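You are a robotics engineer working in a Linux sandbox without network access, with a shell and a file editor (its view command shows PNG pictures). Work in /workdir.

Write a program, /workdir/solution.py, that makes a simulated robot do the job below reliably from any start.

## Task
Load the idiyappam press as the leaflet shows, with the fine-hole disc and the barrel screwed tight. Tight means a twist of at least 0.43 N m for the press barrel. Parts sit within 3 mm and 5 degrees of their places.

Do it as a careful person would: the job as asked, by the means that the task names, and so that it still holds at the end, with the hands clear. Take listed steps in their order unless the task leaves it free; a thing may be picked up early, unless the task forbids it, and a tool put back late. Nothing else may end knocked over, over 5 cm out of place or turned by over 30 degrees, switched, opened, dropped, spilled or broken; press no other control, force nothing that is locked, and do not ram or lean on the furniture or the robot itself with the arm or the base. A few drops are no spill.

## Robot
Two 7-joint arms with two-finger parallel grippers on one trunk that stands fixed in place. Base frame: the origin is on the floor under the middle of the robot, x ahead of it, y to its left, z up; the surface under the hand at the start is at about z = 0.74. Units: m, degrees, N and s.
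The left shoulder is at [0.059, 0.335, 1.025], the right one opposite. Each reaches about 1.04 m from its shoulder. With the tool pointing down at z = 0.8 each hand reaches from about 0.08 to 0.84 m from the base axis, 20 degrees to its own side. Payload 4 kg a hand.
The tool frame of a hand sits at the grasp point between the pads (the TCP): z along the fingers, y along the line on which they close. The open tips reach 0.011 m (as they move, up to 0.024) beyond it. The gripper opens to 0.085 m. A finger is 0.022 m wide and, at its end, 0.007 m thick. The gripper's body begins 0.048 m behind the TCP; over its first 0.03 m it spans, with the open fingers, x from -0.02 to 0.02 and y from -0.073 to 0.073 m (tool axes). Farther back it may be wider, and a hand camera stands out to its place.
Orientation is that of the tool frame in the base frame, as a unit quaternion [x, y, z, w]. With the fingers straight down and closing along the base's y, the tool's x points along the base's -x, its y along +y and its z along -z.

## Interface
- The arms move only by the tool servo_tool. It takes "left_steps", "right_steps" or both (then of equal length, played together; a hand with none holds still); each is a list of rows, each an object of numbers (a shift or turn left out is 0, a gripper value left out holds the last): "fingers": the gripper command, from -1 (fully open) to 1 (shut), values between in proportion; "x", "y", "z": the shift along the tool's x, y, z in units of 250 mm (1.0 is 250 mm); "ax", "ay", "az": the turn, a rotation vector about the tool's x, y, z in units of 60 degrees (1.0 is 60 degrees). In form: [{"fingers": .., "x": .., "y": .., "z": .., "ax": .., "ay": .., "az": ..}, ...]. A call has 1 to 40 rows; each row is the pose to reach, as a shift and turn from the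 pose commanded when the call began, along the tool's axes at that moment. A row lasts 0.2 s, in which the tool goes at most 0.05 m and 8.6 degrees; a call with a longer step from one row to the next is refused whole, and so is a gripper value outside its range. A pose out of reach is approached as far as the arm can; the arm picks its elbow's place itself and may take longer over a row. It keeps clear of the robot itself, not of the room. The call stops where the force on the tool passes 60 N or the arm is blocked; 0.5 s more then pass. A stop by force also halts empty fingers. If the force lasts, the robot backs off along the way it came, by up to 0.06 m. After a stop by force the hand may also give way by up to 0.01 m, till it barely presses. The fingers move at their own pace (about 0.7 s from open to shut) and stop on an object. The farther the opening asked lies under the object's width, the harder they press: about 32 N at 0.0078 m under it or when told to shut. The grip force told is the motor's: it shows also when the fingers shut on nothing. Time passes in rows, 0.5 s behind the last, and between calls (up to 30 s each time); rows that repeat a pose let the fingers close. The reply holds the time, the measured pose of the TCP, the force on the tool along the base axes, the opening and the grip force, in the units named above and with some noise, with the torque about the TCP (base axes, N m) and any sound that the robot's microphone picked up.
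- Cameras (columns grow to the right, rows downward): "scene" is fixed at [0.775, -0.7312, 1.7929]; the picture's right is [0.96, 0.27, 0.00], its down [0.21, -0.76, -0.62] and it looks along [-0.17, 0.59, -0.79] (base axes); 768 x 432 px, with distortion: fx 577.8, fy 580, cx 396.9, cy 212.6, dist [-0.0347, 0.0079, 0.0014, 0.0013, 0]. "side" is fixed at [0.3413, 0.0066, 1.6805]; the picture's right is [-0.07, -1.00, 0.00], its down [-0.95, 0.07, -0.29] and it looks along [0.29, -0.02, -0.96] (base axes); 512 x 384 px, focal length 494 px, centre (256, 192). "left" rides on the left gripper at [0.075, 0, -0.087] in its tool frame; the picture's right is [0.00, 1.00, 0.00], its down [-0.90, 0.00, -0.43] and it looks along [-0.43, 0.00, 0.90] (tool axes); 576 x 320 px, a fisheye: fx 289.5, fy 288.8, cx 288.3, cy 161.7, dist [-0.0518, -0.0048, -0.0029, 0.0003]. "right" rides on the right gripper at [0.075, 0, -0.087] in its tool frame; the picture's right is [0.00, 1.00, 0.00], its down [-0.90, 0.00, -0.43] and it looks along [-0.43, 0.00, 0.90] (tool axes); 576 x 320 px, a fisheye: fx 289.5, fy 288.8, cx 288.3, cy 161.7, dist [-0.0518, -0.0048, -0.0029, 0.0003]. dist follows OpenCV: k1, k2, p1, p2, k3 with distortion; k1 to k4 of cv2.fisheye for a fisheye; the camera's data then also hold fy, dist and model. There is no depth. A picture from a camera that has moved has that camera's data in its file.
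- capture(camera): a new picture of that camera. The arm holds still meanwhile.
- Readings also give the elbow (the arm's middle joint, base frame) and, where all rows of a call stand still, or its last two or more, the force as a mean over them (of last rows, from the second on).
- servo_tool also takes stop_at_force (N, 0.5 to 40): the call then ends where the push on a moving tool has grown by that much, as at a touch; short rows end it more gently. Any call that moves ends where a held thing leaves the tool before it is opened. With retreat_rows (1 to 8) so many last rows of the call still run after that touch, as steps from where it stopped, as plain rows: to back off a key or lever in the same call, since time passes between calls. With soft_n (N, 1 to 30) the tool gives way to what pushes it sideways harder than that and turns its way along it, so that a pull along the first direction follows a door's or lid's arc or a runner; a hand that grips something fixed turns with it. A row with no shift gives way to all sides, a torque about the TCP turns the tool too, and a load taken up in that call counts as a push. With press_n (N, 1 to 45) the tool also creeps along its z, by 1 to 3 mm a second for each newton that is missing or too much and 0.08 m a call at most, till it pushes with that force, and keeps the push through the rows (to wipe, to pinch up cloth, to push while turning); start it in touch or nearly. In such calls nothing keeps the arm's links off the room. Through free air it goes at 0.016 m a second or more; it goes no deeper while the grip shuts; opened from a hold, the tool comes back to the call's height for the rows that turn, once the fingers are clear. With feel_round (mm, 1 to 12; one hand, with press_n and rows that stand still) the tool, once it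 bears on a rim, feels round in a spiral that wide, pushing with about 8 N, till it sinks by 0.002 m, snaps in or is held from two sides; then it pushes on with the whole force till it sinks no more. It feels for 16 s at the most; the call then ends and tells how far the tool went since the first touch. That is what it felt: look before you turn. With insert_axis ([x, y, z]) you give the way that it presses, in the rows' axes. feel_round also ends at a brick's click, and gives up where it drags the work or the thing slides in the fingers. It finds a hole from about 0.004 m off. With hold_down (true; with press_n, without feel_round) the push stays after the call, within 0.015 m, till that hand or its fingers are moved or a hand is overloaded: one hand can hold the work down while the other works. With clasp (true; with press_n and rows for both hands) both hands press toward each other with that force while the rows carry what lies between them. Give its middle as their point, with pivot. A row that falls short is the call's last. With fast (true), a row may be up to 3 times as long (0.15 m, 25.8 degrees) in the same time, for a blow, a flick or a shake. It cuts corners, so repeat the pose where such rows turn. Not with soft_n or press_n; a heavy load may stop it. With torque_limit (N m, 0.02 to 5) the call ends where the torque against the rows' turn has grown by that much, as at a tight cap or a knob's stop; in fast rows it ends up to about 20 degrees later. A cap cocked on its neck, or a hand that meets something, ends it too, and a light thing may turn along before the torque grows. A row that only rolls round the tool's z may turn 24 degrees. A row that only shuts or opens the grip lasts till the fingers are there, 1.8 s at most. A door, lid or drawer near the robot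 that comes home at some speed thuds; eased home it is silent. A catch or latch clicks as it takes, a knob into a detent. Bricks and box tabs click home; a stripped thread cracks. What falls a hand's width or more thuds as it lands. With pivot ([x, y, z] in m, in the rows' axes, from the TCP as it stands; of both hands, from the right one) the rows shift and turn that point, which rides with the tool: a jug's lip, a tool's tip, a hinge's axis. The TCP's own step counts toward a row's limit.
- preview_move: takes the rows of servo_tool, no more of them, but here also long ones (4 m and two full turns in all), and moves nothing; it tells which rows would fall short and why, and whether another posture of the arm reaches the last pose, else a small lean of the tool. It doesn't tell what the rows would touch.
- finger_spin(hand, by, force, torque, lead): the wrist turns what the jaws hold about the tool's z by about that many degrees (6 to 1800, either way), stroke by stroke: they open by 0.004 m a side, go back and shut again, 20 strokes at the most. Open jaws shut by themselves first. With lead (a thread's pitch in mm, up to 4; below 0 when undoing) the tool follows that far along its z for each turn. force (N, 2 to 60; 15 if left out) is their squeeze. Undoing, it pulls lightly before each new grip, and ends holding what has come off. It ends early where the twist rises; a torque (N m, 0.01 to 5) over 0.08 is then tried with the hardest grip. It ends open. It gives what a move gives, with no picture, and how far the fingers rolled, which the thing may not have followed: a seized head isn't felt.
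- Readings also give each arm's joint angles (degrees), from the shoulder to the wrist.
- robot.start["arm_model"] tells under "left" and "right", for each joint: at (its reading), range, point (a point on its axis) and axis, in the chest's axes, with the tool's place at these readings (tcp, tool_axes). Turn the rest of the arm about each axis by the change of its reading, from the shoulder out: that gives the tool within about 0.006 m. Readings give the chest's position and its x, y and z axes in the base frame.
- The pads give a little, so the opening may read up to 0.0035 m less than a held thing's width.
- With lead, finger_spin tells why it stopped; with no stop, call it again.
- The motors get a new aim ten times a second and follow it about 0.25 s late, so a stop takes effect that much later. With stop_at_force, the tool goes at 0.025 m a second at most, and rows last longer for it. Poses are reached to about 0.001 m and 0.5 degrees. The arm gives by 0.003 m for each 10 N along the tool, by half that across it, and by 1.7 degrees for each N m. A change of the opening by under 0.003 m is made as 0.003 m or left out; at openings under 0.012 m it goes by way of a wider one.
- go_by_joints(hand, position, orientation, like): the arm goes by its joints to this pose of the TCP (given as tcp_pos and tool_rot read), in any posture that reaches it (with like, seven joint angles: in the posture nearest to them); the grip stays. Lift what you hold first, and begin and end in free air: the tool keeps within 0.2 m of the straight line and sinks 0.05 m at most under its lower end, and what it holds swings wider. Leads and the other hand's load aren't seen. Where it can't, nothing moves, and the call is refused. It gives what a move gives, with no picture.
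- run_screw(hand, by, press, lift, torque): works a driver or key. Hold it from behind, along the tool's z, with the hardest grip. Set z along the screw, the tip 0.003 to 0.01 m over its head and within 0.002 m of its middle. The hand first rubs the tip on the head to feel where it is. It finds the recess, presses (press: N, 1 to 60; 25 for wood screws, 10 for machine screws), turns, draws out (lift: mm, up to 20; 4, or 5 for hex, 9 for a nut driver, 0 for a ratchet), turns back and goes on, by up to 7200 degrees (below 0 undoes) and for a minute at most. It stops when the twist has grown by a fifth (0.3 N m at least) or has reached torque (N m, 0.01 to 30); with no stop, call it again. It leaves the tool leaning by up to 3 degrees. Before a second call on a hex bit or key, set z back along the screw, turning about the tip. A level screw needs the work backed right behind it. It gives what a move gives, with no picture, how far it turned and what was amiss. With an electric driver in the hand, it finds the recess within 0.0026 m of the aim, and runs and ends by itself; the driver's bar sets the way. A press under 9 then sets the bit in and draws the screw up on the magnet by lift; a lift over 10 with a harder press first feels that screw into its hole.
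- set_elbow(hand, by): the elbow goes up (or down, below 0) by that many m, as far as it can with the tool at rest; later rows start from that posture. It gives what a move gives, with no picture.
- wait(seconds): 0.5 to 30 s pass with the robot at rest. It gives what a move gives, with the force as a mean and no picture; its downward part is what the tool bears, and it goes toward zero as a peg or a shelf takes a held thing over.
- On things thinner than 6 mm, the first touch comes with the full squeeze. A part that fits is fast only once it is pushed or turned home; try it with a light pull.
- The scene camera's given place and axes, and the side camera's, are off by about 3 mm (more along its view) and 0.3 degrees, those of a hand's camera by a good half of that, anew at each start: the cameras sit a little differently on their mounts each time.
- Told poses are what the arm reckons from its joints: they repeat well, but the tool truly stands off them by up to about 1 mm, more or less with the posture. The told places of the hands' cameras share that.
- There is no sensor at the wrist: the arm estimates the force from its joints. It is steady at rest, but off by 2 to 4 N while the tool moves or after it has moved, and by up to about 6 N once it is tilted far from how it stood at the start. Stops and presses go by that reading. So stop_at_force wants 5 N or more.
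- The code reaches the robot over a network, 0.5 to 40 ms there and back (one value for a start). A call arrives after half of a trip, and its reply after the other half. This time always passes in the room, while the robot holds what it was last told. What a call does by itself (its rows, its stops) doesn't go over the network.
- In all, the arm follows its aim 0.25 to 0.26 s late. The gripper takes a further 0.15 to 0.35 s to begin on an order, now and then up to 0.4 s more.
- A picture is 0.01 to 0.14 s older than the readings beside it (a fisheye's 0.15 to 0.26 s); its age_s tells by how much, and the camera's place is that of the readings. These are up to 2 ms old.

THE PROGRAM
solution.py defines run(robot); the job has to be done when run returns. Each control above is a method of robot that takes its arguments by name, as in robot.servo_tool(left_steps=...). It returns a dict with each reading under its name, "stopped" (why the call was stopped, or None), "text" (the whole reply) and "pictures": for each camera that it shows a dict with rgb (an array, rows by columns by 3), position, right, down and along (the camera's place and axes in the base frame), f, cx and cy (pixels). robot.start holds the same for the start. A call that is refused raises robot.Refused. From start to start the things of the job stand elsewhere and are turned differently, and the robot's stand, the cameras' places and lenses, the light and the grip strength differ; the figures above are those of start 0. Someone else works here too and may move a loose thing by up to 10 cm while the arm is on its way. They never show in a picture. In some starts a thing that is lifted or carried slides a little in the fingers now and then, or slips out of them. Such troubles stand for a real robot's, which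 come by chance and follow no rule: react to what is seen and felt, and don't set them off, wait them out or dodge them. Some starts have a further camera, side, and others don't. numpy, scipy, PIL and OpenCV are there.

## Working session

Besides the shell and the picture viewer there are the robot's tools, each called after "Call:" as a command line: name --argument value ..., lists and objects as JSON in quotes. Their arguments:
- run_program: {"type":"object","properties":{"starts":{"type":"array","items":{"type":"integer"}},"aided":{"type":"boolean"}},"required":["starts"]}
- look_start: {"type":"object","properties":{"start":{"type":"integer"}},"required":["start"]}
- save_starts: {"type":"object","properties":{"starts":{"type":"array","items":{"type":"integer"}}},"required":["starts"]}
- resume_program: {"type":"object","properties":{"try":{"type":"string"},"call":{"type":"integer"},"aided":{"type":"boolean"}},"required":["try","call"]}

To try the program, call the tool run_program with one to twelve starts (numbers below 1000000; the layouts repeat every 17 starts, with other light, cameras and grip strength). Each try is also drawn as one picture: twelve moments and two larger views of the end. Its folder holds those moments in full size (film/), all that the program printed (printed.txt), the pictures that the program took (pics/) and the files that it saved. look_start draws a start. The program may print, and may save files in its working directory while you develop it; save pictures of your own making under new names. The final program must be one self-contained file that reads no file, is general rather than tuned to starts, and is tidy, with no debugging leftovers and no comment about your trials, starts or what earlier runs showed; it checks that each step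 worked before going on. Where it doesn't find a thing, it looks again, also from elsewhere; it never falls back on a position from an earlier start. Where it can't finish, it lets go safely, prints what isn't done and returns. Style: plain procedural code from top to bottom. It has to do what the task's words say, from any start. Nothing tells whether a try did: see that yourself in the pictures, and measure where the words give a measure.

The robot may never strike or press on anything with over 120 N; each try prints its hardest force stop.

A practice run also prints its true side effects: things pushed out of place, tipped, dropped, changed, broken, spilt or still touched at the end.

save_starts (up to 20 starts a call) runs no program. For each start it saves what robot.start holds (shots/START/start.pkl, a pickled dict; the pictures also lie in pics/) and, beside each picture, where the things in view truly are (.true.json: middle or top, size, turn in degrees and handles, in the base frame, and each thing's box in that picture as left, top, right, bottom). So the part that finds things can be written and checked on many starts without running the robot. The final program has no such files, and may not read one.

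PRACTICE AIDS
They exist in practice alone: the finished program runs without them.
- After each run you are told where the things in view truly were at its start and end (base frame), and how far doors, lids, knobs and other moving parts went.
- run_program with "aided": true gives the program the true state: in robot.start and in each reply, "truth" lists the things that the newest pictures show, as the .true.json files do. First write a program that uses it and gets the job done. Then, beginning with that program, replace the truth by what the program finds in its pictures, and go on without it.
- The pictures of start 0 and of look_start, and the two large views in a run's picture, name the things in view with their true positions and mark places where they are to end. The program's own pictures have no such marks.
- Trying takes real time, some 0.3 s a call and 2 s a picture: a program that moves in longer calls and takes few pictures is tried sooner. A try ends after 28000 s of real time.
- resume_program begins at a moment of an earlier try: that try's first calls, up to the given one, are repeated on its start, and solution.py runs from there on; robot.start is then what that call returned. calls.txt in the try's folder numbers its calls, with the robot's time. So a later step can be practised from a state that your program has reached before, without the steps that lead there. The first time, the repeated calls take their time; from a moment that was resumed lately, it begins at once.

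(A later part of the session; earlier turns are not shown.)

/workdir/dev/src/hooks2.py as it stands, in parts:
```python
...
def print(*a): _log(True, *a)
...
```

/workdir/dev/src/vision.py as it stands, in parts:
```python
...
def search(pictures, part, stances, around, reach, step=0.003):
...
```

```bash
cd /workdir/dev; sed -n 305,490p src/job.py
```

```text
        order += np.clip(0.4 * (wanted - gap), -0.0004, 0.0004)
    return False


def slide_on_dough(hand, pose):
    """Go down over the dough in short steps; where it resists, come up again and widen the fingers."""
    start = now['aim'][hand].copy()
    for wider in (0.0, 0.0005):
        if not set_dough_gap(hand, GRIP['dough']['width'] + wider):
            continue
        free = []
        for step in np.linspace(start, pose, 10)[1:]:
            glide(hand, step, 0.008)
            force = reading(hand, 'contact_force')[2]
            free += [force][len(free) > 1:]
            if force - np.mean(free) > 5.5:
                break
        if measured(hand)[2] - tip_length(GRIP['dough']['width']) < centre_of('dough')[2] + 0.002:
            return True
        fingers(hand, GRIP['dough']['open'])
        move(hand, start, 0.03)
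    return False


def pinch_up_disc(hand, pose):
    """Feel for the ground beside a fallen disc and shut the fingertips along it."""
    fingers(hand, 0.056)
    touch_down(hand, pose_of(pose, 0.757, pose[3], pose[4:]), 0.005)
    now['aim'][hand][2] = measured(hand)[2]
    if now['aim'][hand][2] - tip_length(0.056) > centre_of('disc')[2] + 0.005:
        return 0.0
    glide(hand, shifted(hand, 0.001))
    return fingers(hand, GRIP['disc']['shut'])


def close_on(hand, part, pose):
    grip = GRIP[part]
    if part == 'dough':
        return slide_on_dough(hand, pose)
    if part == 'disc' and fallen(part):
        gap = pinch_up_disc(hand, pose)
    elif move(hand, pose, stop_at_force=8) or fallen(part):
        gap = fingers(hand, grip['shut'])
    else:
        return False
    return abs(gap - grip['width']) < 0.003


def pick(hand, part):
    """Take the part by its top; where it has fallen over, set it upright first."""
    grip = GRIP[part]
    now['misses'] = 0
    for _ in range(8):
        above = find(hand, part, gap=grip['open'])
        pose = grasp_pose(hand, part)
        travel(hand, pose_of(pose, top_of(part) + 0.033, pose[3]), grip['open'])
        if not recognise([above, look(hand)], part, 0.008):
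            hunt(hand, part)
            continue
        pose = grasp_pose(hand, part, pose[3])
        move(hand, in_reach(hand, pose_of(pose, top_of(part) + 0.03, pose[3])))
        now['source'] = centre_of(part)[:2]
        lying = tilt_of(part) > 45
        if not (close_on(hand, part, pose) and (lying or take_hold(hand, part))):
            now['misses'] += 1
            release(hand, grip['open'])
        elif lying:
            stand_up(hand, part)
        elif part == 'disc' and tilt_of(part) > 7:
            now['source'] = None
            put_down(hand, part)
        else:
            return
        hunt(hand, part)
    raise RuntimeError(f'the {part} cannot be picked up')


def take_hold(hand, part):
    """Note how the part sits in the fingers, which have centred it between them, and check that."""
    centre, axes = now['place'][part]
    tool = measured(hand)
    offset, frame = axes_of(tool).T @ (centre - tool[:3]), axes_of(tool).T @ axes
    frame = Rotation.align_vectors([unit(frame[:, 2] * [1, 0, 1])], [frame[:, 2]])[0].as_matrix() @ frame
    now['grip'] = now['held'] = offset * [1, 0, 1], frame
    now['holder'] = hand, part
    return still_held(hand, part)


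def still_held(hand, part):
    """Measure how the part now sits in the fingers; tell whether it can be carried on."""
    picture, tool = look(hand), measured(hand)
    frame = axes_of(tool)
    offset, turn = now['grip']
    long = SHAPE[part]['height'] > 0.05
    trials = [(slide, tip, twist) for slide in np.arange(0, 0.04 if long else 0.005, 0.002)
              for tip in (np.arange(-30, 31, 3) if long else [0])
              for twist in ((-8, -4, 0, 4, 8) if 'handle' in SHAPE[part] else [0])]
    slides, tips, twists = np.array(trials, float).T
    tipped = Rotation.from_rotvec(np.outer(tips, [0, 1, 0]), degrees=True).as_matrix()
    centres = tool[:3] + (tipped @ (offset + np.outer(slides, UP))[..., None])[..., 0] @ frame.T
    all_axes = frame @ tipped @ turn @ turned(twists)
    best = np.argmax(match([picture], part, centres, all_axes) - 2 * slides - 0.004 * (abs(tips) + abs(twists)))
    give = (0.5, 2, 3) if 'handle' in SHAPE[part] else (0.3, 1, 0)
    centre, axes = fit([picture], part, centres[best], all_axes[best], slack((0.002, 0.002, 0.002), give, frame),
                       (3, 2, 1.5, 1.2, 1.2, 1.2))
    now['pictures'] = [picture]
    least = 0.35 if part == 'dough' else 0.55
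    if match([picture], part, centre, axes) < least or reading(hand, 'finger_gap') < GRIP[part]['width'] - 0.003:
        now['held'] = None
        return False
    now['held'] = frame.T @ (centre - tool[:3]), frame.T @ axes
    now['place'][part] = centre, axes
    return now['held'][0][2] - offset[2] < 0.011 and now['held'][1][:, 2] @ turn[:, 2] > np.cos(np.radians(9))


def holding_pose(hand, part, xy, z, yaw):
    """The hand's pose that sets the held part upright with its foot at this place."""
    offset, frame = now['held']
    axis = axes_of(pose_of(xy, z, yaw)) @ frame[:, 2]
    lean = np.degrees(np.arctan2(axis[:2], axis[2]))
    pose = pose_of(xy, z, yaw, lean if np.linalg.norm(lean) > 0.7 else (0, 0))
    pose[:3] -= axes_of(pose) @ (offset - frame[:, 2] * SHAPE[part]['height'] / 2)
    return in_reach(hand, pose)


def route(hand, part, xy, z, yaw):
    """Waypoints (x, y, yaw) for the foot of the held part that lead round the other things."""
    start, goal = np.r_[foot_of(part)[:2], now['aim'][hand][3]], np.r_[xy, yaw]
    points, step = obstacles(part), 0.03 if SHAPE[part]['height'] > 0.05 else 0.06
    below = holding_pose(hand, part, xy, z, yaw)[2]
    shifts = sorted(((dx, dy) for dx in np.arange(-5, 6) * 0.03 for dy in np.arange(-5, 6) * 0.03), key=np.linalg.norm)
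    best = None
    for shift in shifts:
        via = (start + goal) / 2 + np.r_[shift, 0]
        lengths = np.linalg.norm((via - start)[:2]), np.linalg.norm((goal - via)[:2])
        if not 0.38 < via[0] < 0.76 or (best and sum(lengths) > best[0]):
            continue
        paths = [np.vstack([np.linspace(a, b, 1 + max(1, int(np.ceil(length / size))))[1:]
                            for a, b, length in ((start, via, lengths[0]), (via, goal, lengths[1]))]) for size in (0.01, step)]
        cramp = sum(max(0, 0.015 - room(pose_of(p, below, p[2]), GRIP[part]['width'], points, part)) for p in paths[0])
        if best is None or sum(lengths) + 10 * cramp < best[0]:
            best = sum(lengths) + 10 * cramp, paths[1]
    return best[1] if best else [goal]


def shift_held(hand, part, xy, z, yaw, speed=0.08):
    for _ in range(3):
        arrived = move(hand, holding_pose(hand, part, xy, z, yaw), speed)
        if not still_held(hand, part):
            return False
        if arrived:
            return True
    return False


def carry(hand, part, xy, yaw):
    """Carry the part low over the table, looking at it on the way."""
    z = CARRY_HEIGHT + (0.004 if part == 'disc' else 0)
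    if foot_of(part)[2] > z + 0.03:
        z = max(foot_of(part)[2], 0.85)
    if not shift_held(hand, part, foot_of(part)[:2], z, now['aim'][hand][3], 0.04):
        return False
    return all(shift_held(hand, part, point[:2], z, point[2]) for point in route(hand, part, xy, z, yaw))


def touch_down(hand, goal, speed):
    """Go down to the goal or until the tool bears on something."""
    for _ in range(2):
        before = reading(hand, 'contact_force')[2]
        if glide(hand, goal, speed, stop_at_force=5) or reading(hand, 'contact_force')[2] > before + 3:
            break


def lower(hand, part, xy, z, speed=0.01):
    """Lower the held part until it touches or its foot is at z; give the height that the foot has come to."""
    goal = holding_pose(hand, part, xy, z, now['aim'][hand][3])
    touch_down(hand, goal, speed)
    return z + measured(hand)[2] - goal[2]


def release(hand, gap, rise=0.045):
    fingers(hand, gap)
    now['held'] = None
    move(hand, in_reach(hand, shifted(hand, rise)), 0.06)
```

```bash
cd /workdir/dev; cat src/vision.py; ls ../runs | tail -20
```

```text
TABLE = 0.74
UP = np.array([0.0, 0.0, 1.0])
SHAPE = {
    'ring': dict(height=0.022, top=(0.0283, 0.0108), side=0.0284, foot=(0.0283, -0.0096), bore=0.0254),
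    'disc': dict(height=0.002, top=(0.0246, 0.001), side=0.0245, foot=(0.0242, -0.001)),
    'barrel': dict(height=0.095, top=(0.0256, 0.0475), side=0.025, foot=(0.0252, -0.045), bore=0.0225, handle=0.034),
    'dough': dict(height=0.052, top=(0.0178, 0.024), side=0.0182, foot=(0.0178, -0.022)),
    'plunger': dict(height=0.102, top=(0.0214, 0.051), side=0.0207, foot=(0.0205, -0.0503), handle=0.0399),
}
SHAPE['press'] = dict(SHAPE['barrel'], foot=(0.0283, -0.054))
HIDDEN, SHARP, FAINT = 0, 1, 2
GOLD, WHITE, LIGHT, CLEAR = 0, 1, 2, 3


def unit(v):
    return v / (np.linalg.norm(v, axis=-1, keepdims=True) + 1e-12)


def turned(yaw):
    return Rotation.from_rotvec(np.multiply.outer(yaw, UP), degrees=True).as_matrix()


def circle(radius, z, count):
    angle = np.arange(count) * 2 * np.pi / count
    return np.stack([radius * np.cos(angle), radius * np.sin(angle), z + 0 * angle], -1)


def project(picture, points):
    x, y, z = np.moveaxis((points - picture['position']) @ picture['axes'], -1, 0)
    radius = np.hypot(x, y) + 1e-12
    angle = np.arctan2(radius, z)
    scale = angle * np.polyval(np.r_[picture['dist'][::-1], 1.0], angle ** 2) / radius
    return picture['f'] * x * scale + picture['cx'] - 0.5, picture['fy'] * y * scale + picture['cy'] - 0.5


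def colours_at(picture, points):
    u, v = (w.reshape(-1, w.shape[-1]).astype(np.float32) for w in project(picture, points))
    rows = [cv2.remap(picture['colours'], u[i:i + 30000], v[i:i + 30000], cv2.INTER_LINEAR,
                      borderMode=cv2.BORDER_REPLICATE) for i in range(0, len(u), 30000)]
    return np.concatenate(rows).reshape(points.shape[:-1] + (4,))


def prepare(picture, table_colour, tool, gap):
    log = np.log(cv2.GaussianBlur(picture['rgb'] * (128 / table_colour), (0, 0), 0.7) + 15)
    red, green, blue = np.moveaxis(log, -1, 0)
    clear = np.zeros(red.shape, np.uint8)
    cv2.circle(clear, (int(picture['cx']), int(picture['cy'])), 280, 1, -1)
    clear[:2] = clear[-2:] = 0
    tip = tip_length(gap)
    for side in (-1, 1):
        for x, y, z in (((-0.011, 0.011), (0.0, 0.009), (-0.05, 0.0)), ((-0.018, 0.018), (0.002, 0.04), (-0.09, -0.047))):
            box = np.array([[a, side * (gap / 2 + b), tip + c] for a in x for b in y for c in z])
            corners = np.stack(project(picture, tool[:3] + box @ axes_of(tool).T), -1)
            cv2.fillConvexPoly(clear, cv2.convexHull(corners.round().astype(np.int32)), 0)
    white = 2 * (red + blue) - 4 * green - 2 * np.maximum(np.abs(red - blue) - 0.2, 0)
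    glare = np.clip((cv2.GaussianBlur(picture['rgb'][..., :2].min(-1).astype(float), (0, 0), 0.7) - 225) / 20, 0, 1)
    gold = red - blue + glare * np.maximum(0.7 - red + blue, 0)
    picture['colours'] = np.dstack([gold, np.maximum(1.6 * white, -0.7), log.mean(-1), clear]).astype(np.float32)
    return picture


def end_edge(radius, z, side, eye):
    radial = circle(1.0, 0.0, 48)
    faces_seen = (eye @ radial.T > radius) * 1 + (side * (eye[..., 2:] - z) > 0)
    return [radius * radial + z * UP, np.cross(UP, radial), radial + side * UP, faces_seen]


def side_edges(radius, low, high, eye, count, kind):
    distance = np.hypot(eye[..., :1], eye[..., 1:2])
    spread = np.arccos(np.minimum(1, radius / distance)) * np.repeat([-1, 1], count)
    angle = np.arctan2(eye[..., 1:2], eye[..., :1]) + spread
    radial = np.stack([np.cos(angle), np.sin(angle), 0 * angle], -1)
    heights = np.tile(np.linspace(low, high, count + 2)[1:-1], 2)
    return [radius * radial + heights[:, None] * UP, UP, radial, np.where(spread != 0, kind, HIDDEN)]


def outline(part, centre, axes, eye, handles=True):
    shape = SHAPE[part]
    local_eye = np.einsum('...j,...jk->...k', eye - centre, axes)
    mirror = 'handle' in shape
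    top, foot = end_edge(*shape['top'], 1, local_eye), end_edge(*shape['foot'], -1, local_eye)
    if mirror:
        top[3] = np.minimum(top[3], SHARP)
    if part == 'plunger':
        foot[3] = np.where(foot[3], FAINT, HIDDEN)
    edges = [top, foot, side_edges(shape['side'], shape['foot'][1], shape['top'][1], local_eye,
                                   int(shape['height'] / 0.0061), FAINT if mirror else SHARP)]
    if 'bore' in shape:
        edges.append(end_edge(shape['bore'], shape['top'][1], 1, local_eye)[:3] + [np.full(48, FAINT)])
    if mirror and handles:
        for side in (-1, 1):
            frame, root = np.array([[0.0, side, 0], [0, 0, 1], [side, 0, 0]]), shape['handle'] * UP
            points, tangent, outward, kind = side_edges(0.0059, 0.04, 0.069, (local_eye - root) @ frame.T, 10, SHARP)
            edges.append([points @ frame + root, tangent @ frame, outward @ frame, kind])
    sizes = [local_eye.shape[:-1] + edge[3].shape[-1:] for edge in edges]
    points, tangent, outward = (np.concatenate([np.broadcast_to(edge[i], size + (3,)) for edge, size in zip(edges, sizes)], -2)
                                @ np.swapaxes(axes, -1, -2) for i in range(3))
    kind = np.concatenate([np.broadcast_to(edge[3], size) for edge, size in zip(edges, sizes)], -1)
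    points = points + centre[..., None, :]
    across = unit(np.cross(tangent, points - eye))
    across *= np.sign(np.sum(across * outward, -1, keepdims=True))
    return points, across, kind, np.linalg.norm(points - eye, axis=-1)


def tint(part):
    return WHITE if part == 'dough' else GOLD


def match(pictures, part, centres, axes, handles=True):
    total, seen = 0.0, 0.0
    for picture in pictures:
        points, across, kind, distance = outline(part, centres, axes, picture['position'], handles)
        step = across * np.maximum(2.2 * distance / picture['f'], 0.0025 if part == 'dough' else 0.001)[..., None]
        inside, outside = colours_at(picture, points - step), colours_at(picture, points + step)
        share = (kind == SHARP) * (outside[..., CLEAR] > 0.5) / np.sum(kind == SHARP, -1, keepdims=True)
        contrast = np.clip((inside - outside)[..., tint(part)] / 0.4, -0.5, 1)
        total = total + np.sum(share * contrast, -1) * face_fits(picture, part, centres, axes)
        seen = seen + np.sum(share, -1)
    return total / np.maximum(seen, min(1.5, 0.7 * len(pictures)))


def face_fits(picture, part, centres, axes):
    if 'handle' not in SHAPE[part] or np.min(axes[..., 2, 2]) < 0.7:
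        return 1.0
    radius, z = SHAPE[part]['top']
    middle, rim = (np.median(colours_at(picture, centres[..., None, :] + circle(r, z, 12) @ np.swapaxes(axes, -1, -2))[..., LIGHT], -1)
                   for r in (0.4 * radius, 0.94 * radius))
    hollow = np.clip((rim - middle - 0.1) / 0.3, 0, 1)
    return 1 - 0.4 * (hollow if part == 'plunger' else 1 - hollow)


def fine_holes(picture, centre, axes):
    points = np.array([circle(radius, 0.001, 120) for radius in np.linspace(0.008, 0.017, 19)])
    values = colours_at(picture, centre + points @ axes.T)
    dots = cv2.morphologyEx(values[..., LIGHT].copy(), cv2.MORPH_BLACKHAT, np.ones((9, 13), np.uint8)) * values[..., CLEAR]
    distance = np.linalg.norm(centre - picture['position'])
    return np.sort(dots.reshape(19, 8, 15).max((0, 2)))[2] * (distance / 0.2) ** 2


def search(pictures, part, stances, around, reach, step=0.003):
    offsets = np.stack(np.meshgrid(*[np.arange(-reach, reach, step)] * 2), -1).reshape(-1, 2)
    places = around[:2] + offsets[np.linalg.norm(offsets, axis=1) < reach]
    places = places[(places[:, 0] > 0.3) & (places[:, 0] < 0.88)]
    radius, top = SHAPE[part]['top']
    spins = turned(np.arange(0, 180, 3) if 'handle' in SHAPE[part] else np.zeros(1))
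    found = []
    for z, axes in stances:
        grid = np.c_[places, np.full(len(places), z)]
        rim = grid[:, None] + circle(0.9 * radius, top - 0.001, 12) @ axes.T
        likely = np.zeros(len(grid), bool)
        for picture in pictures:
            values = colours_at(picture, rim)
            likely |= np.sum((values[..., tint(part)] > 0.3) & (values[..., CLEAR] > 0.5), 1) >= 7
        grid = grid[likely]
        score = match(pictures, part, grid, axes, handles=False) if len(grid) else np.zeros(1)
        for _ in range(6):
            if score.max() < 0.3:
                break
            centre = grid[score.argmax()]
            score[np.linalg.norm(grid - centre, axis=1) < 0.012] = 0
            level = np.array([way for way in axes @ spins if abs(way[2, 0]) < 0.5])
            scores = match(pictures, part, np.tile(centre, (len(level), 1)), level)
            found.append((scores.max(), centre, level[scores.argmax()]))
    return sorted(found, key=lambda item: -item[0])


def slack(shift, turn=(0, 0, 0), frame=np.eye(3)):
    return np.kron(np.eye(2), frame) * np.r_[shift, turn]


def fit(pictures, part, centre, axes, freedom, widths=(5, 4, 3, 2, 1.5, 1.2, 1.2)):
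    offsets = np.arange(-12, 12.1, 0.5)
    places = (offsets[1:] + offsets[:-1]) / 2
    start_centre, start_axes, amounts = centre, axes, np.zeros(6)
    for width in np.maximum(widths, 4 if part == 'dough' else 0):
        stiffness, pull = np.eye(6), -amounts
        for picture in pictures:
            points, across, kind, distance = outline(part, centre, axes, picture['position'])
            pixel = distance[:, None] / picture['f']
            values = colours_at(picture, points[:, None] + (across * pixel)[:, None] * offsets[:, None])
            steps = 2 * (values[:, :-1] - values[:, 1:])
            colour = np.where(kind[:, None] == SHARP, np.maximum(steps[..., tint(part)], 0), 0.5 * steps[..., tint(part)])
            near = (colour ** 2 + 0.5 * steps[..., LIGHT] ** 2) * np.exp(-0.5 * (places / width) ** 2)
            found = near @ places / (near.sum(1) + 1e-9)
            weight = near.max(1) / (near.max(1) + 0.08 ** 2) / (1 + (2 * found / width) ** 2)
            weight *= np.choose(kind, [0, 1, 0.5]) * values[:, len(offsets) // 2, CLEAR]
            lever = np.hstack([across, np.radians(np.cross(points - centre, across))]) / pixel @ freedom
            stiffness = stiffness + (lever.T * weight) @ lever
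            pull = pull + (lever.T * weight) @ found
        amounts = amounts + np.linalg.solve(stiffness, pull)
        centre = start_centre + freedom[:3] @ amounts
        axes = Rotation.from_rotvec(freedom[3:] @ amounts, degrees=True).as_matrix() @ start_axes
    return centre, axes
044_start111
045_start111
046_start111
046_start113
046_start114
046_start115
046_start117
046_start118
047_start100
047_start104
047_start120
047_start121
047_start122
047_start123
047_start124
047_start125
047_start126
047_start127
047_start128
047_start129
```

```bash
cd /workdir/runs; for d in 047_*; do echo == $d; grep slide_on_dough $d/full.txt | grep -v set_dough_gap | python -c "
import sys,re
row=[]
for l in sys.stdin:
    m=re.search(r'\[\s*([-\d.]+)\s+([-\d.]+)\s+([-\d.]+)\s*\].*?err \[\s*([-\d.]+)\s+([-\d.]+)\s+([-\d.]+)\s*\].*gap ([\d.]+) ([\d.]+) F \[([^\]]+)\]',l)
    F=[float(x) for x in m.group(9).split(',')]
    row.append('%.1f:%.1f/%.1f'%(float(m.group(3))*1000,float(m.group(6)),F[2])+('(g%.1f)'%(float(m.group(7))*1000) if len(row)%9 in(0,8) else ''))
print(' '.join(row))
"; done
```

```text
== 047_start100
823.4:0.0/0.1(g34.3) 819.0:0.0/0.3 814.6:0.2/2.0 810.3:1.4/2.9 805.9:2.1/5.2 801.6:4.1/8.5 801.6:5.0/1.5 827.7:0.2/0.1 823.4:-0.1/0.4(g34.7) 819.0:-0.6/0.4(g34.7) 814.6:-0.0/0.7 810.3:-0.6/1.1 805.9:-0.0/1.1 801.6:0.2/1.2 797.2:0.3/2.3 792.9:-0.3/2.3 788.5:-0.5/1.8
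== 047_start104
822.8:0.2/0.8(g34.3) 818.5:0.2/1.5 814.2:0.4/2.1 810.0:0.5/2.8 805.7:0.0/3.6 801.4:0.9/2.7 797.1:0.6/2.7 792.8:0.7/2.8 788.5:0.3/3.8(g34.8)
== 047_start120
822.5:0.2/-1.0(g34.0) 818.3:0.2/0.1 814.0:0.7/1.8 809.8:1.6/1.9 805.5:1.0/1.8 801.3:0.6/1.8 797.0:0.9/1.0 792.8:0.2/1.1 788.5:0.3/0.6(g35.3)
== 047_start121
821.8:0.1/0.7(g33.9) 817.7:0.7/1.6 813.5:0.6/2.9 809.3:0.7/2.2 805.2:0.6/1.9 801.0:1.3/3.0 796.8:1.0/2.9 792.7:0.3/2.4 788.5:0.3/2.5(g35.1)
== 047_start122
823.5:-0.3/2.4(g33.9) 819.1:0.5/1.8 814.7:0.6/2.6 810.4:1.9/4.4 806.0:1.3/5.2 801.6:0.7/3.2 797.2:0.6/3.3 792.9:0.8/3.4 788.5:0.7/3.0(g34.8)
== 047_start123
821.5:-0.3/1.0(g34.4) 817.4:-0.7/0.4 813.2:0.6/2.3 809.0:0.2/3.6 804.9:-0.1/2.2 800.7:0.1/1.9 796.5:-0.0/1.8 792.4:-0.1/1.4 788.2:-0.0/0.9(g34.8)
== 047_start124
823.2:-0.9/-1.4(g33.9) 818.9:-0.2/-1.6 814.5:0.3/-0.6 810.2:1.9/2.0 805.8:2.6/1.0 801.5:3.8/4.0 797.2:5.5/5.8 797.2:5.9/-2.6 827.5:0.2/-3.0(g45.4) 823.2:0.4/-2.7(g34.6) 818.9:0.1/-1.9 814.5:-0.4/-2.1 810.2:0.6/0.6 805.8:0.4/0.2 801.5:0.5/0.4 797.2:0.7/0.4 792.8:0.9/0.7 788.5:0.5/1.5(g35.2)
== 047_start125
822.4:0.7/0.9(g34.4) 818.1:0.6/2.6 813.9:0.8/1.7 809.7:1.8/2.4 805.4:1.2/2.8 801.2:1.4/2.4 797.0:1.6/2.0 792.7:1.6/2.5 788.5:1.8/3.1(g34.8)
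== 047_start126
822.4:-0.5/1.1(g34.0) 818.2:-0.1/1.3 813.9:0.2/3.4 809.7:1.4/3.9 805.5:2.1/6.1 801.2:4.4/9.2 801.2:4.9/0.6 826.6:-0.1/0.4 822.4:0.3/1.4(g34.7) 818.2:-0.1/1.1(g34.7) 813.9:0.5/1.5 809.7:0.5/1.6 805.5:0.6/0.8 801.2:0.5/1.5 797.0:0.3/2.5 792.7:0.4/2.9 788.5:0.2/2.7
== 047_start127
821.4:1.0/-0.9(g34.4) 817.2:0.5/-0.4 813.0:1.2/0.5 808.9:1.1/0.3 804.7:1.1/0.3 800.5:1.3/2.5 796.4:1.3/1.7 792.2:2.0/1.8 788.0:1.2/1.2(g35.2)
== 047_start128
823.6:0.2/1.4(g34.5) 819.3:1.1/1.5 814.9:0.5/2.1 810.5:2.2/3.0 806.1:2.5/4.2 801.7:2.2/3.2 797.3:0.9/2.1 792.9:1.4/2.4 788.5:1.6/1.7(g34.8)
== 047_start129
822.4:-1.1/1.4(g34.8) 818.1:-0.6/0.7 813.9:-0.3/0.9 809.7:-0.4/1.1 805.4:-0.5/2.0 801.2:-0.1/2.2 797.0:-0.5/2.7 792.7:0.3/2.2 788.5:-0.1/1.0(g35.6)
```

```bash
cd /workdir/runs; grep -n -E "dough" 047_start124/full.txt | cut -c1-260 | head -70
```

```text
11:SEEN 3 dough 0.45 [ 0.6119 -0.1968  0.767 ] err [-0.1 -0.8 -3. ] foot err [-0.1 -0.8] yaw err 0.0 tilt 0.0/0 m 0.96 survey
319:SEEN 60 dough 0.015 [ 0.6106 -0.1969  0.7687] err [-1.4 -0.9 -1.3] foot err [-1.4 -0.9] yaw err 0.0 tilt 0.0/0 m 1.00 find<pick<load<load_dough
320:   391.7 R travel<pick<load<load_dough [ 0.6106 -0.1969  0.885 ] [-30.   0.   0.] err [-0.8 -1.  -0.5] [-0.  -0.3 -0.2] gap 0.0451 0.1 F [-0.2, 0.1, -0.9] Mz 0.18 E [ 0.35 -0.32  1.33] [  4  44 -18  73  14  65 127]   
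321:   392.8 R travel<pick<load<load_dough [ 0.6106 -0.1969  0.8277] [-30.   0.   0.] err [-1.4 -0.8 -0.5] [-0.  -0.3 -0.2] gap 0.0451 0.2 F [0.2, -0.1, -0.8] Mz 0.04 E [ 0.37 -0.31  1.31] [  4  48 -18  77  16  57 125]   
322:   393.7 R travel<pick<load<load_dough [ 0.6106 -0.1969  0.8277] [-30.   0.   0.] err [ 0.8  0.  -0.2] [-0.   0.2  0.3] gap 0.0451 0.0 F [-1.2, -0.1, -1.0] Mz 0.09 E [ 0.37 -0.31  1.31] [  4  48 -18  77  16  57 126]   
323:PIC 61 call 269 pick<load<load_dough
324:UNSEEN 61 dough 0.008 [ 0.6106 -0.1969  0.7687] err [-12.4  69.1  -1.3] foot err [-12.4  69.1] yaw err 0.0 tilt 0.0/0 m 0.51 pick<load<load_dough
325: 393.7 call 269 hunt right dough from pick<load<load_dough
328:PIC 62 call 272 hunt<pick<load<load_dough
330:PIC 63 call 274 hunt<pick<load<load_dough
331:SEEN 63 dough 0.14 [ 0.6215 -0.2663  0.7693] err [-1.5 -0.3 -0.7] foot err [-1.5 -0.3] yaw err 0.0 tilt 0.0/0 m 0.92 hunt<pick<load<load_dough
334:SEEN 64 dough 0.015 [ 0.6209 -0.266   0.7708] err [-2.1  0.   0.8] foot err [-2.1  0. ] yaw err 0.0 tilt 0.0/0 m 1.00 find<pick<load<load_dough
335:   401.2 R travel<pick<load<load_dough [ 0.6209 -0.266   0.885 ] [-30.   0.   0.] err [0.7 0.4 0. ] [-0.1  0.2 -0.1] gap 0.0451 0.3 F [-1.7, -2.0, -0.6] Mz 0.07 E [ 0.35 -0.35  1.33] [ -3  44 -19  74  14  64 133]   
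336:   402.3 R travel<pick<load<load_dough [ 0.6209 -0.266   0.8298] [-30.   0.   0.] err [ 0.4  0.2 -0.9] [-0.1  0.1  0.1] gap 0.0451 0.1 F [-0.4, -0.9, -1.0] Mz 0.09 E [ 0.37 -0.35  1.31] [ -3  48 -18  77  16  57 132]   
337:PIC 65 call 279 pick<load<load_dough
338:SEEN 65 dough 0.008 [ 0.6206 -0.2658  0.7715] err [-2.4  0.2  1.5] foot err [-2.4  0.2] yaw err 0.0 tilt 0.0/0 m 1.00 pick<load<load_dough
339:   403.4 R pick<load<load_dough [ 0.6206 -0.2658  0.8275] [-30.   0.   0.] err [ 0.5 -0.4 -0.4] [-0.1  0.1  0.1] gap 0.0451 0.0 F [-0.5, -0.9, -1.5] Mz 0.08 E [ 0.37 -0.35  1.31] [ -3  48 -18  78  16  57 132]   
340:   404.5 R fingers<set_dough_gap<slide_on_dough<close_on [ 0.6206 -0.2658  0.8275] [-30.   0.   0.] err [ 0.6 -0.4 -0.2] [-0.1  0.1  0.1] gap 0.0451 0.0 F [-0.6, -0.9, -1.4] Mz 0.08 E [ 0.37 -0.35  1.31] [ -3  48 -18  78  16  57 132]   
341:   406.0 R fingers<set_dough_gap<slide_on_dough<close_on [ 0.6206 -0.2658  0.8275] [-30.   0.   0.] err [ 0.6 -0.3 -0.2] [-0.1  0.1  0.1] gap 0.0339 0.0 F [-0.5, -0.9, -1.5] Mz 0.09 E [ 0.37 -0.35  1.31] [ -3  48 -18  78  16  57 132]   
342:   407.2 R fingers<set_dough_gap<slide_on_dough<close_on [ 0.6206 -0.2658  0.8275] [-30.   0.   0.] err [ 0.6 -0.4 -0.2] [-0.1  0.1  0.1] gap 0.0339 0.1 F [-0.5, -1.0, -1.5] Mz 0.08 E [ 0.37 -0.35  1.31] [ -3  48 -18  78  16  57 132]   
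343:   408.5 R slide_on_dough<close_on<pick<load [ 0.6206 -0.2658  0.8232] [-30.   0.   0.] err [ 0.8  0.1 -0.9] [-0.1  0.1  0.1] gap 0.0339 0.1 F [-1.1, -1.5, -1.4] Mz 0.05 E [ 0.37 -0.35  1.31] [ -3  48 -18  78  16  56 132]   
344:   409.8 R slide_on_dough<close_on<pick<load [ 0.6206 -0.2658  0.8189] [-30.   0.   0.] err [ 0.9  0.3 -0.2] [-0.1  0.1  0.1] gap 0.0339 0.1 F [-0.5, -0.7, -1.6] Mz -0.01 E [ 0.37 -0.35  1.3 ] [ -3  49 -18  78  16  56 132]   
345:   411.3 R slide_on_dough<close_on<pick<load [ 0.6206 -0.2658  0.8145] [-30.   0.   0.] err [0.5 0.1 0.3] [-0.1  0.3  0.1] gap 0.0346 0.7 F [-1.2, -0.2, -0.6] Mz 0.09 E [ 0.38 -0.35  1.3 ] [ -3  49 -18  78  16  55 132]   
346:   412.6 R slide_on_dough<close_on<pick<load [ 0.6206 -0.2658  0.8102] [-30.   0.   0.] err [1.2 0.3 1.9] [-0.1  0.2 -0.1] gap 0.0346 1.0 F [-1.0, -0.6, 2.0] Mz 0.11 E [ 0.38 -0.35  1.3 ] [ -3  49 -18  78  16  55 132]   
347:   413.9 R slide_on_dough<close_on<pick<load [ 0.6206 -0.2658  0.8058] [-30.   0.   0.] err [1.4 0.4 2.6] [-0.1  0.3  0.1] gap 0.0349 2.1 F [-0.8, -0.9, 1.0] Mz 0.08 E [ 0.38 -0.35  1.3 ] [ -3  50 -18  78  17  54 132]   
348:   415.3 R slide_on_dough<close_on<pick<load [ 0.6206 -0.2658  0.8015] [-30.   0.   0.] err [1.4 0.4 3.8] [-0.1  0.5  0.1] gap 0.0349 2.2 F [-0.4, -1.0, 4.0] Mz 0.26 E [ 0.38 -0.35  1.3 ] [ -3  50 -18  79  17  54 131]   
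349:   416.6 R slide_on_dough<close_on<pick<load [ 0.6206 -0.2658  0.7972] [-30.   0.   0.] err [1.8 0.2 5.5] [-0.1  0.5 -0. ] gap 0.0349 2.4 F [-1.1, -1.3, 5.8] Mz 0.15 E [ 0.38 -0.35  1.3 ] [ -3  50 -18  79  17  53 131]   
350:   418.8 R fingers<slide_on_dough<close_on<pick [ 0.6206 -0.2658  0.7972] [-30.   0.   0.] err [1.8 0.2 5.9] [-0.1  0.6 -0. ] gap 0.0454 0.1 F [0.2, -0.4, -2.6] Mz 0.12 E [ 0.38 -0.35  1.3 ] [ -3  50 -18  79  17  53 131]   
351:   420.7 R slide_on_dough<close_on<pick<load [ 0.6206 -0.2658  0.8275] [-30.   0.   0.] err [0.5 0.2 0.2] [-0.1  0.2  0.2] gap 0.0454 0.1 F [-1.0, -1.2, -3.0] Mz 0.14 E [ 0.37 -0.36  1.31] [ -4  48 -18  78  16  57 132]   
352:   421.8 R fingers<set_dough_gap<slide_on_dough<close_on [ 0.6206 -0.2658  0.8275] [-30.   0.   0.] err [ 0.4  0.2 -0.2] [-0.1  0.1  0.2] gap 0.0454 0.0 F [-1.0, -1.4, -3.0] Mz 0.14 E [ 0.37 -0.36  1.31] [ -4  48 -18  78  16  57 132]   
353:   423.4 R fingers<set_dough_gap<slide_on_dough<close_on [ 0.6206 -0.2658  0.8275] [-30.   0.   0.] err [ 0.4  0.2 -0.2] [-0.1  0.1  0.2] gap 0.0346 0.1 F [-1.0, -1.4, -3.0] Mz 0.15 E [ 0.37 -0.36  1.31] [ -4  48 -18  78  16  57 132]   
354:   424.5 R fingers<set_dough_gap<slide_on_dough<close_on [ 0.6206 -0.2658  0.8275] [-30.   0.   0.] err [ 0.4  0.2 -0.2] [-0.1  0.2  0.2] gap 0.0346 0.1 F [-1.0, -1.3, -3.0] Mz 0.14 E [ 0.37 -0.36  1.31] [ -4  48 -18  78  16  57 132]   
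355:   425.8 R slide_on_dough<close_on<pick<load [ 0.6206 -0.2658  0.8232] [-30.   0.   0.] err [0.7 0.3 0.4] [-0.1  0.1  0.2] gap 0.0346 0.0 F [0.0, -1.3, -2.7] Mz 0.19 E [ 0.37 -0.36  1.3 ] [ -4  48 -18  78  16  56 132]   
356:   427.1 R slide_on_dough<close_on<pick<load [ 0.6206 -0.2658  0.8189] [-30.   0.   0.] err [1.1 0.5 0.1] [-0.1  0.1  0.2] gap 0.0346 0.0 F [0.5, -1.1, -1.9] Mz 0.14 E [ 0.38 -0.36  1.3 ] [ -4  49 -18  78  16  56 132]   
357:   428.4 R slide_on_dough<close_on<pick<load [ 0.6206 -0.2658  0.8145] [-30.   0.   0.] err [ 0.8  0.4 -0.4] [-0.1  0.1  0.2] gap 0.0346 0.1 F [0.8, -0.6, -2.1] Mz 0.24 E [ 0.38 -0.36  1.3 ] [ -4  49 -18  78  16  55 132]   
358:   429.8 R slide_on_dough<close_on<pick<load [ 0.6206 -0.2658  0.8102] [-30.   0.   0.] err [1.  0.2 0.6] [-0.1  0.2  0.2] gap 0.0349 1.3 F [1.0, 0.8, 0.6] Mz 0.15 E [ 0.38 -0.36  1.3 ] [ -4  50 -18  78  17  55 132]   
359:   431.1 R slide_on_dough<close_on<pick<load [ 0.6206 -0.2658  0.8058] [-30.   0.   0.] err [0.9 0.5 0.4] [-0.1  0.1  0.3] gap 0.0349 1.7 F [0.5, 0.5, 0.2] Mz 0.12 E [ 0.38 -0.35  1.3 ] [ -3  50 -18  78  17  54 132]   
360:   432.4 R slide_on_dough<close_on<pick<load [ 0.6206 -0.2658  0.8015] [-30.   0.   0.] err [1.  0.5 0.5] [-0.1  0.2  0.2] gap 0.0349 1.7 F [-0.3, 0.6, 0.4] Mz 0.21 E [ 0.38 -0.36  1.3 ] [ -3  50 -18  78  17  54 131]   
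361:   433.7 R slide_on_dough<close_on<pick<load [ 0.6206 -0.2658  0.7972] [-30.   0.   0.] err [1.  0.5 0.7] [-0.1  0.2  0.2] gap 0.0349 1.4 F [-1.1, 0.0, 0.4] Mz 0.14 E [ 0.38 -0.35  1.29] [ -3  51 -18  79  17  53 131]   
362:   435.1 R slide_on_dough<close_on<pick<load [ 0.6206 -0.2658  0.7928] [-30.   0.   0.] err [0.7 0.4 0.9] [-0.1  0.2  0.2] gap 0.0352 2.0 F [-1.1, -0.5, 0.7] Mz 0.1 E [ 0.38 -0.35  1.29] [ -3  51 -18  79  17  53 131]   
363:   436.4 R slide_on_dough<close_on<pick<load [ 0.6206 -0.2658  0.7885] [-30.   0.   0.] err [1.2 0.6 0.5] [-0.1  0.2  0.2] gap 0.0352 2.3 F [-0.1, 0.3, 1.5] Mz 0.19 E [ 0.39 -0.35  1.29] [ -3  51 -18  79  17  52 131]   
365:HELD 66 dough True [ 0.6239 -0.2672  0.7629] err [ 0.9 -0.2 -5.1] foot err [ 1.4 -0.4] yaw err 0.0 tilt 1.2/0 m 0.89 off [-2.8 -0.8 26.1]
368:HELD 67 dough True [ 0.625  -0.2673  0.7906] err [ 1.  -0.3 -5.4] foot err [ 1.1 -0.2] yaw err 0.0 tilt 0.3/1 m 0.89 off [-3.  -0.6 26. ]
371:HELD 68 dough True [ 0.6159 -0.2414  0.7905] err [ 1.9 -0.4 -5.5] foot err [ 2.  -0.3] yaw err 0.0 tilt 0.2/1 m 0.89 off [-3.1 -0.3 26. ]
374:HELD 69 dough True [ 0.6067 -0.2169  0.7904] err [ 1.7  0.1 -5.6] foot err [1.7 0.2] yaw err 0.0 tilt 0.2/1 m 0.89 off [-3.  -0.4 25.8]
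377:HELD 70 dough True [ 0.5962 -0.191   0.7903] err [ 1.2 -0.  -4.7] foot err [1.3 0. ] yaw err 0.0 tilt 0.2/1 m 0.89 off [-3.  -0.7 25.6]
380:HELD 71 dough True [ 0.5872 -0.1651  0.7904] err [ 1.2 -0.1 -5.6] foot err [ 1.3 -0. ] yaw err 0.0 tilt 0.2/1 m 0.92 off [-3.1 -0.6 26. ]
383:HELD 72 dough True [ 0.5771 -0.1406  0.791 ] err [ 1.1 -0.6 -5. ] foot err [ 1.1 -0.4] yaw err 0.0 tilt 0.3/1 m 0.86 off [-2.8 -0.6 25.6]
386:HELD 73 dough True [ 0.5667 -0.1141  0.7918] err [-0.3 -0.1 -4.2] foot err [ 0.6 -0.7] yaw err 0.0 tilt 2.4/1 m 0.79 off [-1.9 -0.8 24.7]
390:HELD 74 dough True [ 0.5571 -0.0898  0.7903] err [ 0.1  0.2 -3.7] foot err [0.3 0.3] yaw err 0.0 tilt 0.4/4 m 0.78 off [-2.1 -0.6 24.6]
393:HELD 75 dough True [ 0.5471 -0.0651  0.7901] err [ 0.1 -0.1 -3.9] foot err [0.2 0. ] yaw err 0.0 tilt 0.4/4 m 0.80 off [-2.3 -0.6 24.6]
396:HELD 76 dough True [ 0.5462 -0.0649  0.876 ] err [ 0.2  0.1 -3. ] foot err [ 1.1 -0.2] yaw err 0.0 tilt 2.2/4 m 0.82 off [-1.  -0.6 23.5]
399:HELD 77 dough True [ 0.5042 -0.0402  0.8741] err [ 0.2 -0.2 -3.9] foot err [-0.4  0.3] yaw err 0.0 tilt 1.8/6 m 0.86 off [-2.  -0.9 24.3]
400:SEEN 77 press 0.012 [ 0.4543 -0.011   0.7935] err [-1.7  0.  -0.5] foot err [-1.7  0. ] yaw err -0.1 tilt 0.0/0 m 0.96 bring_over<insert<load<load_dough
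401:   454.5 R bring_over<insert<load<load_dough [ 0.4544 -0.01    0.8994] [-30.   -3.3   2. ] err [-0.8 -0.3  0.7] [ 0.1 -0.1  0.1] gap 0.0352 1.8 F [0.1, -1.4, -4.1] Mz 0.04 E [ 0.3  -0.23  1.36] [ 24  38 -22  84  11  62 103]   
402:   455.4 R insert<load<load_dough [ 0.4544 -0.01    0.8994] [-30.   -3.3   2. ] err [-0.5 -0.5  0.6] [-0.  -0.2  0.1] gap 0.0352 1.2 F [0.0, -1.3, -4.1] Mz 0.04 E [ 0.3  -0.23  1.36] [ 24  38 -22  84  11  62 103]   
404:LOWERED dough 0.8181
405:   460.3 R load<load_dough [ 0.4544 -0.01    0.8694] [-30.   -3.3   2. ] err [-0.3 -0.5  0.5] [-0.  -0.1  0.1] gap 0.0352 1.3 F [-2.7, -1.1, -3.0] Mz 0.15 E [ 0.31 -0.23  1.35] [ 24  40 -22  86  12  58 103]   
406:   461.8 R fingers<release<load<load_dough [ 0.4544 -0.01    0.8694] [-30.   -3.3   2. ] err [-0.3 -0.5  0.5] [-0.  -0.1  0.1] gap 0.0429 0.1 F [-2.8, -1.1, -2.3] Mz 0.15 E [ 0.31 -0.23  1.35] [ 24  40 -22  86  12  58 103]   
407:   463.3 R release<load<load_dough [ 0.4544 -0.01    0.9144] [-30.   -3.3   2. ] err [-0.7 -0.5  0.6] [-0.  -0.1  0.1] gap 0.0429 0.1 F [0.2, -1.0, -2.6] Mz 0.19 E [ 0.29 -0.24  1.36] [ 23  37 -23  83  11  64 103]   
408:   464.5 R travel<view<dough_is_in<dough_is_in [ 0.4846 -0.0285  0.891 ] [-30.   0.   0.] err [-0.4 -0.6  0.4] [-0.  -0.2  0.1] gap 0.0429 0.1 F [-2.1, -0.1, -1.5] Mz 0.2 E [ 0.3  -0.23  1.36] [ 23  39 -21  84  14  60 103]   
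409:PIC 78 call 336 view<dough_is_in<dough_is_in<load
```

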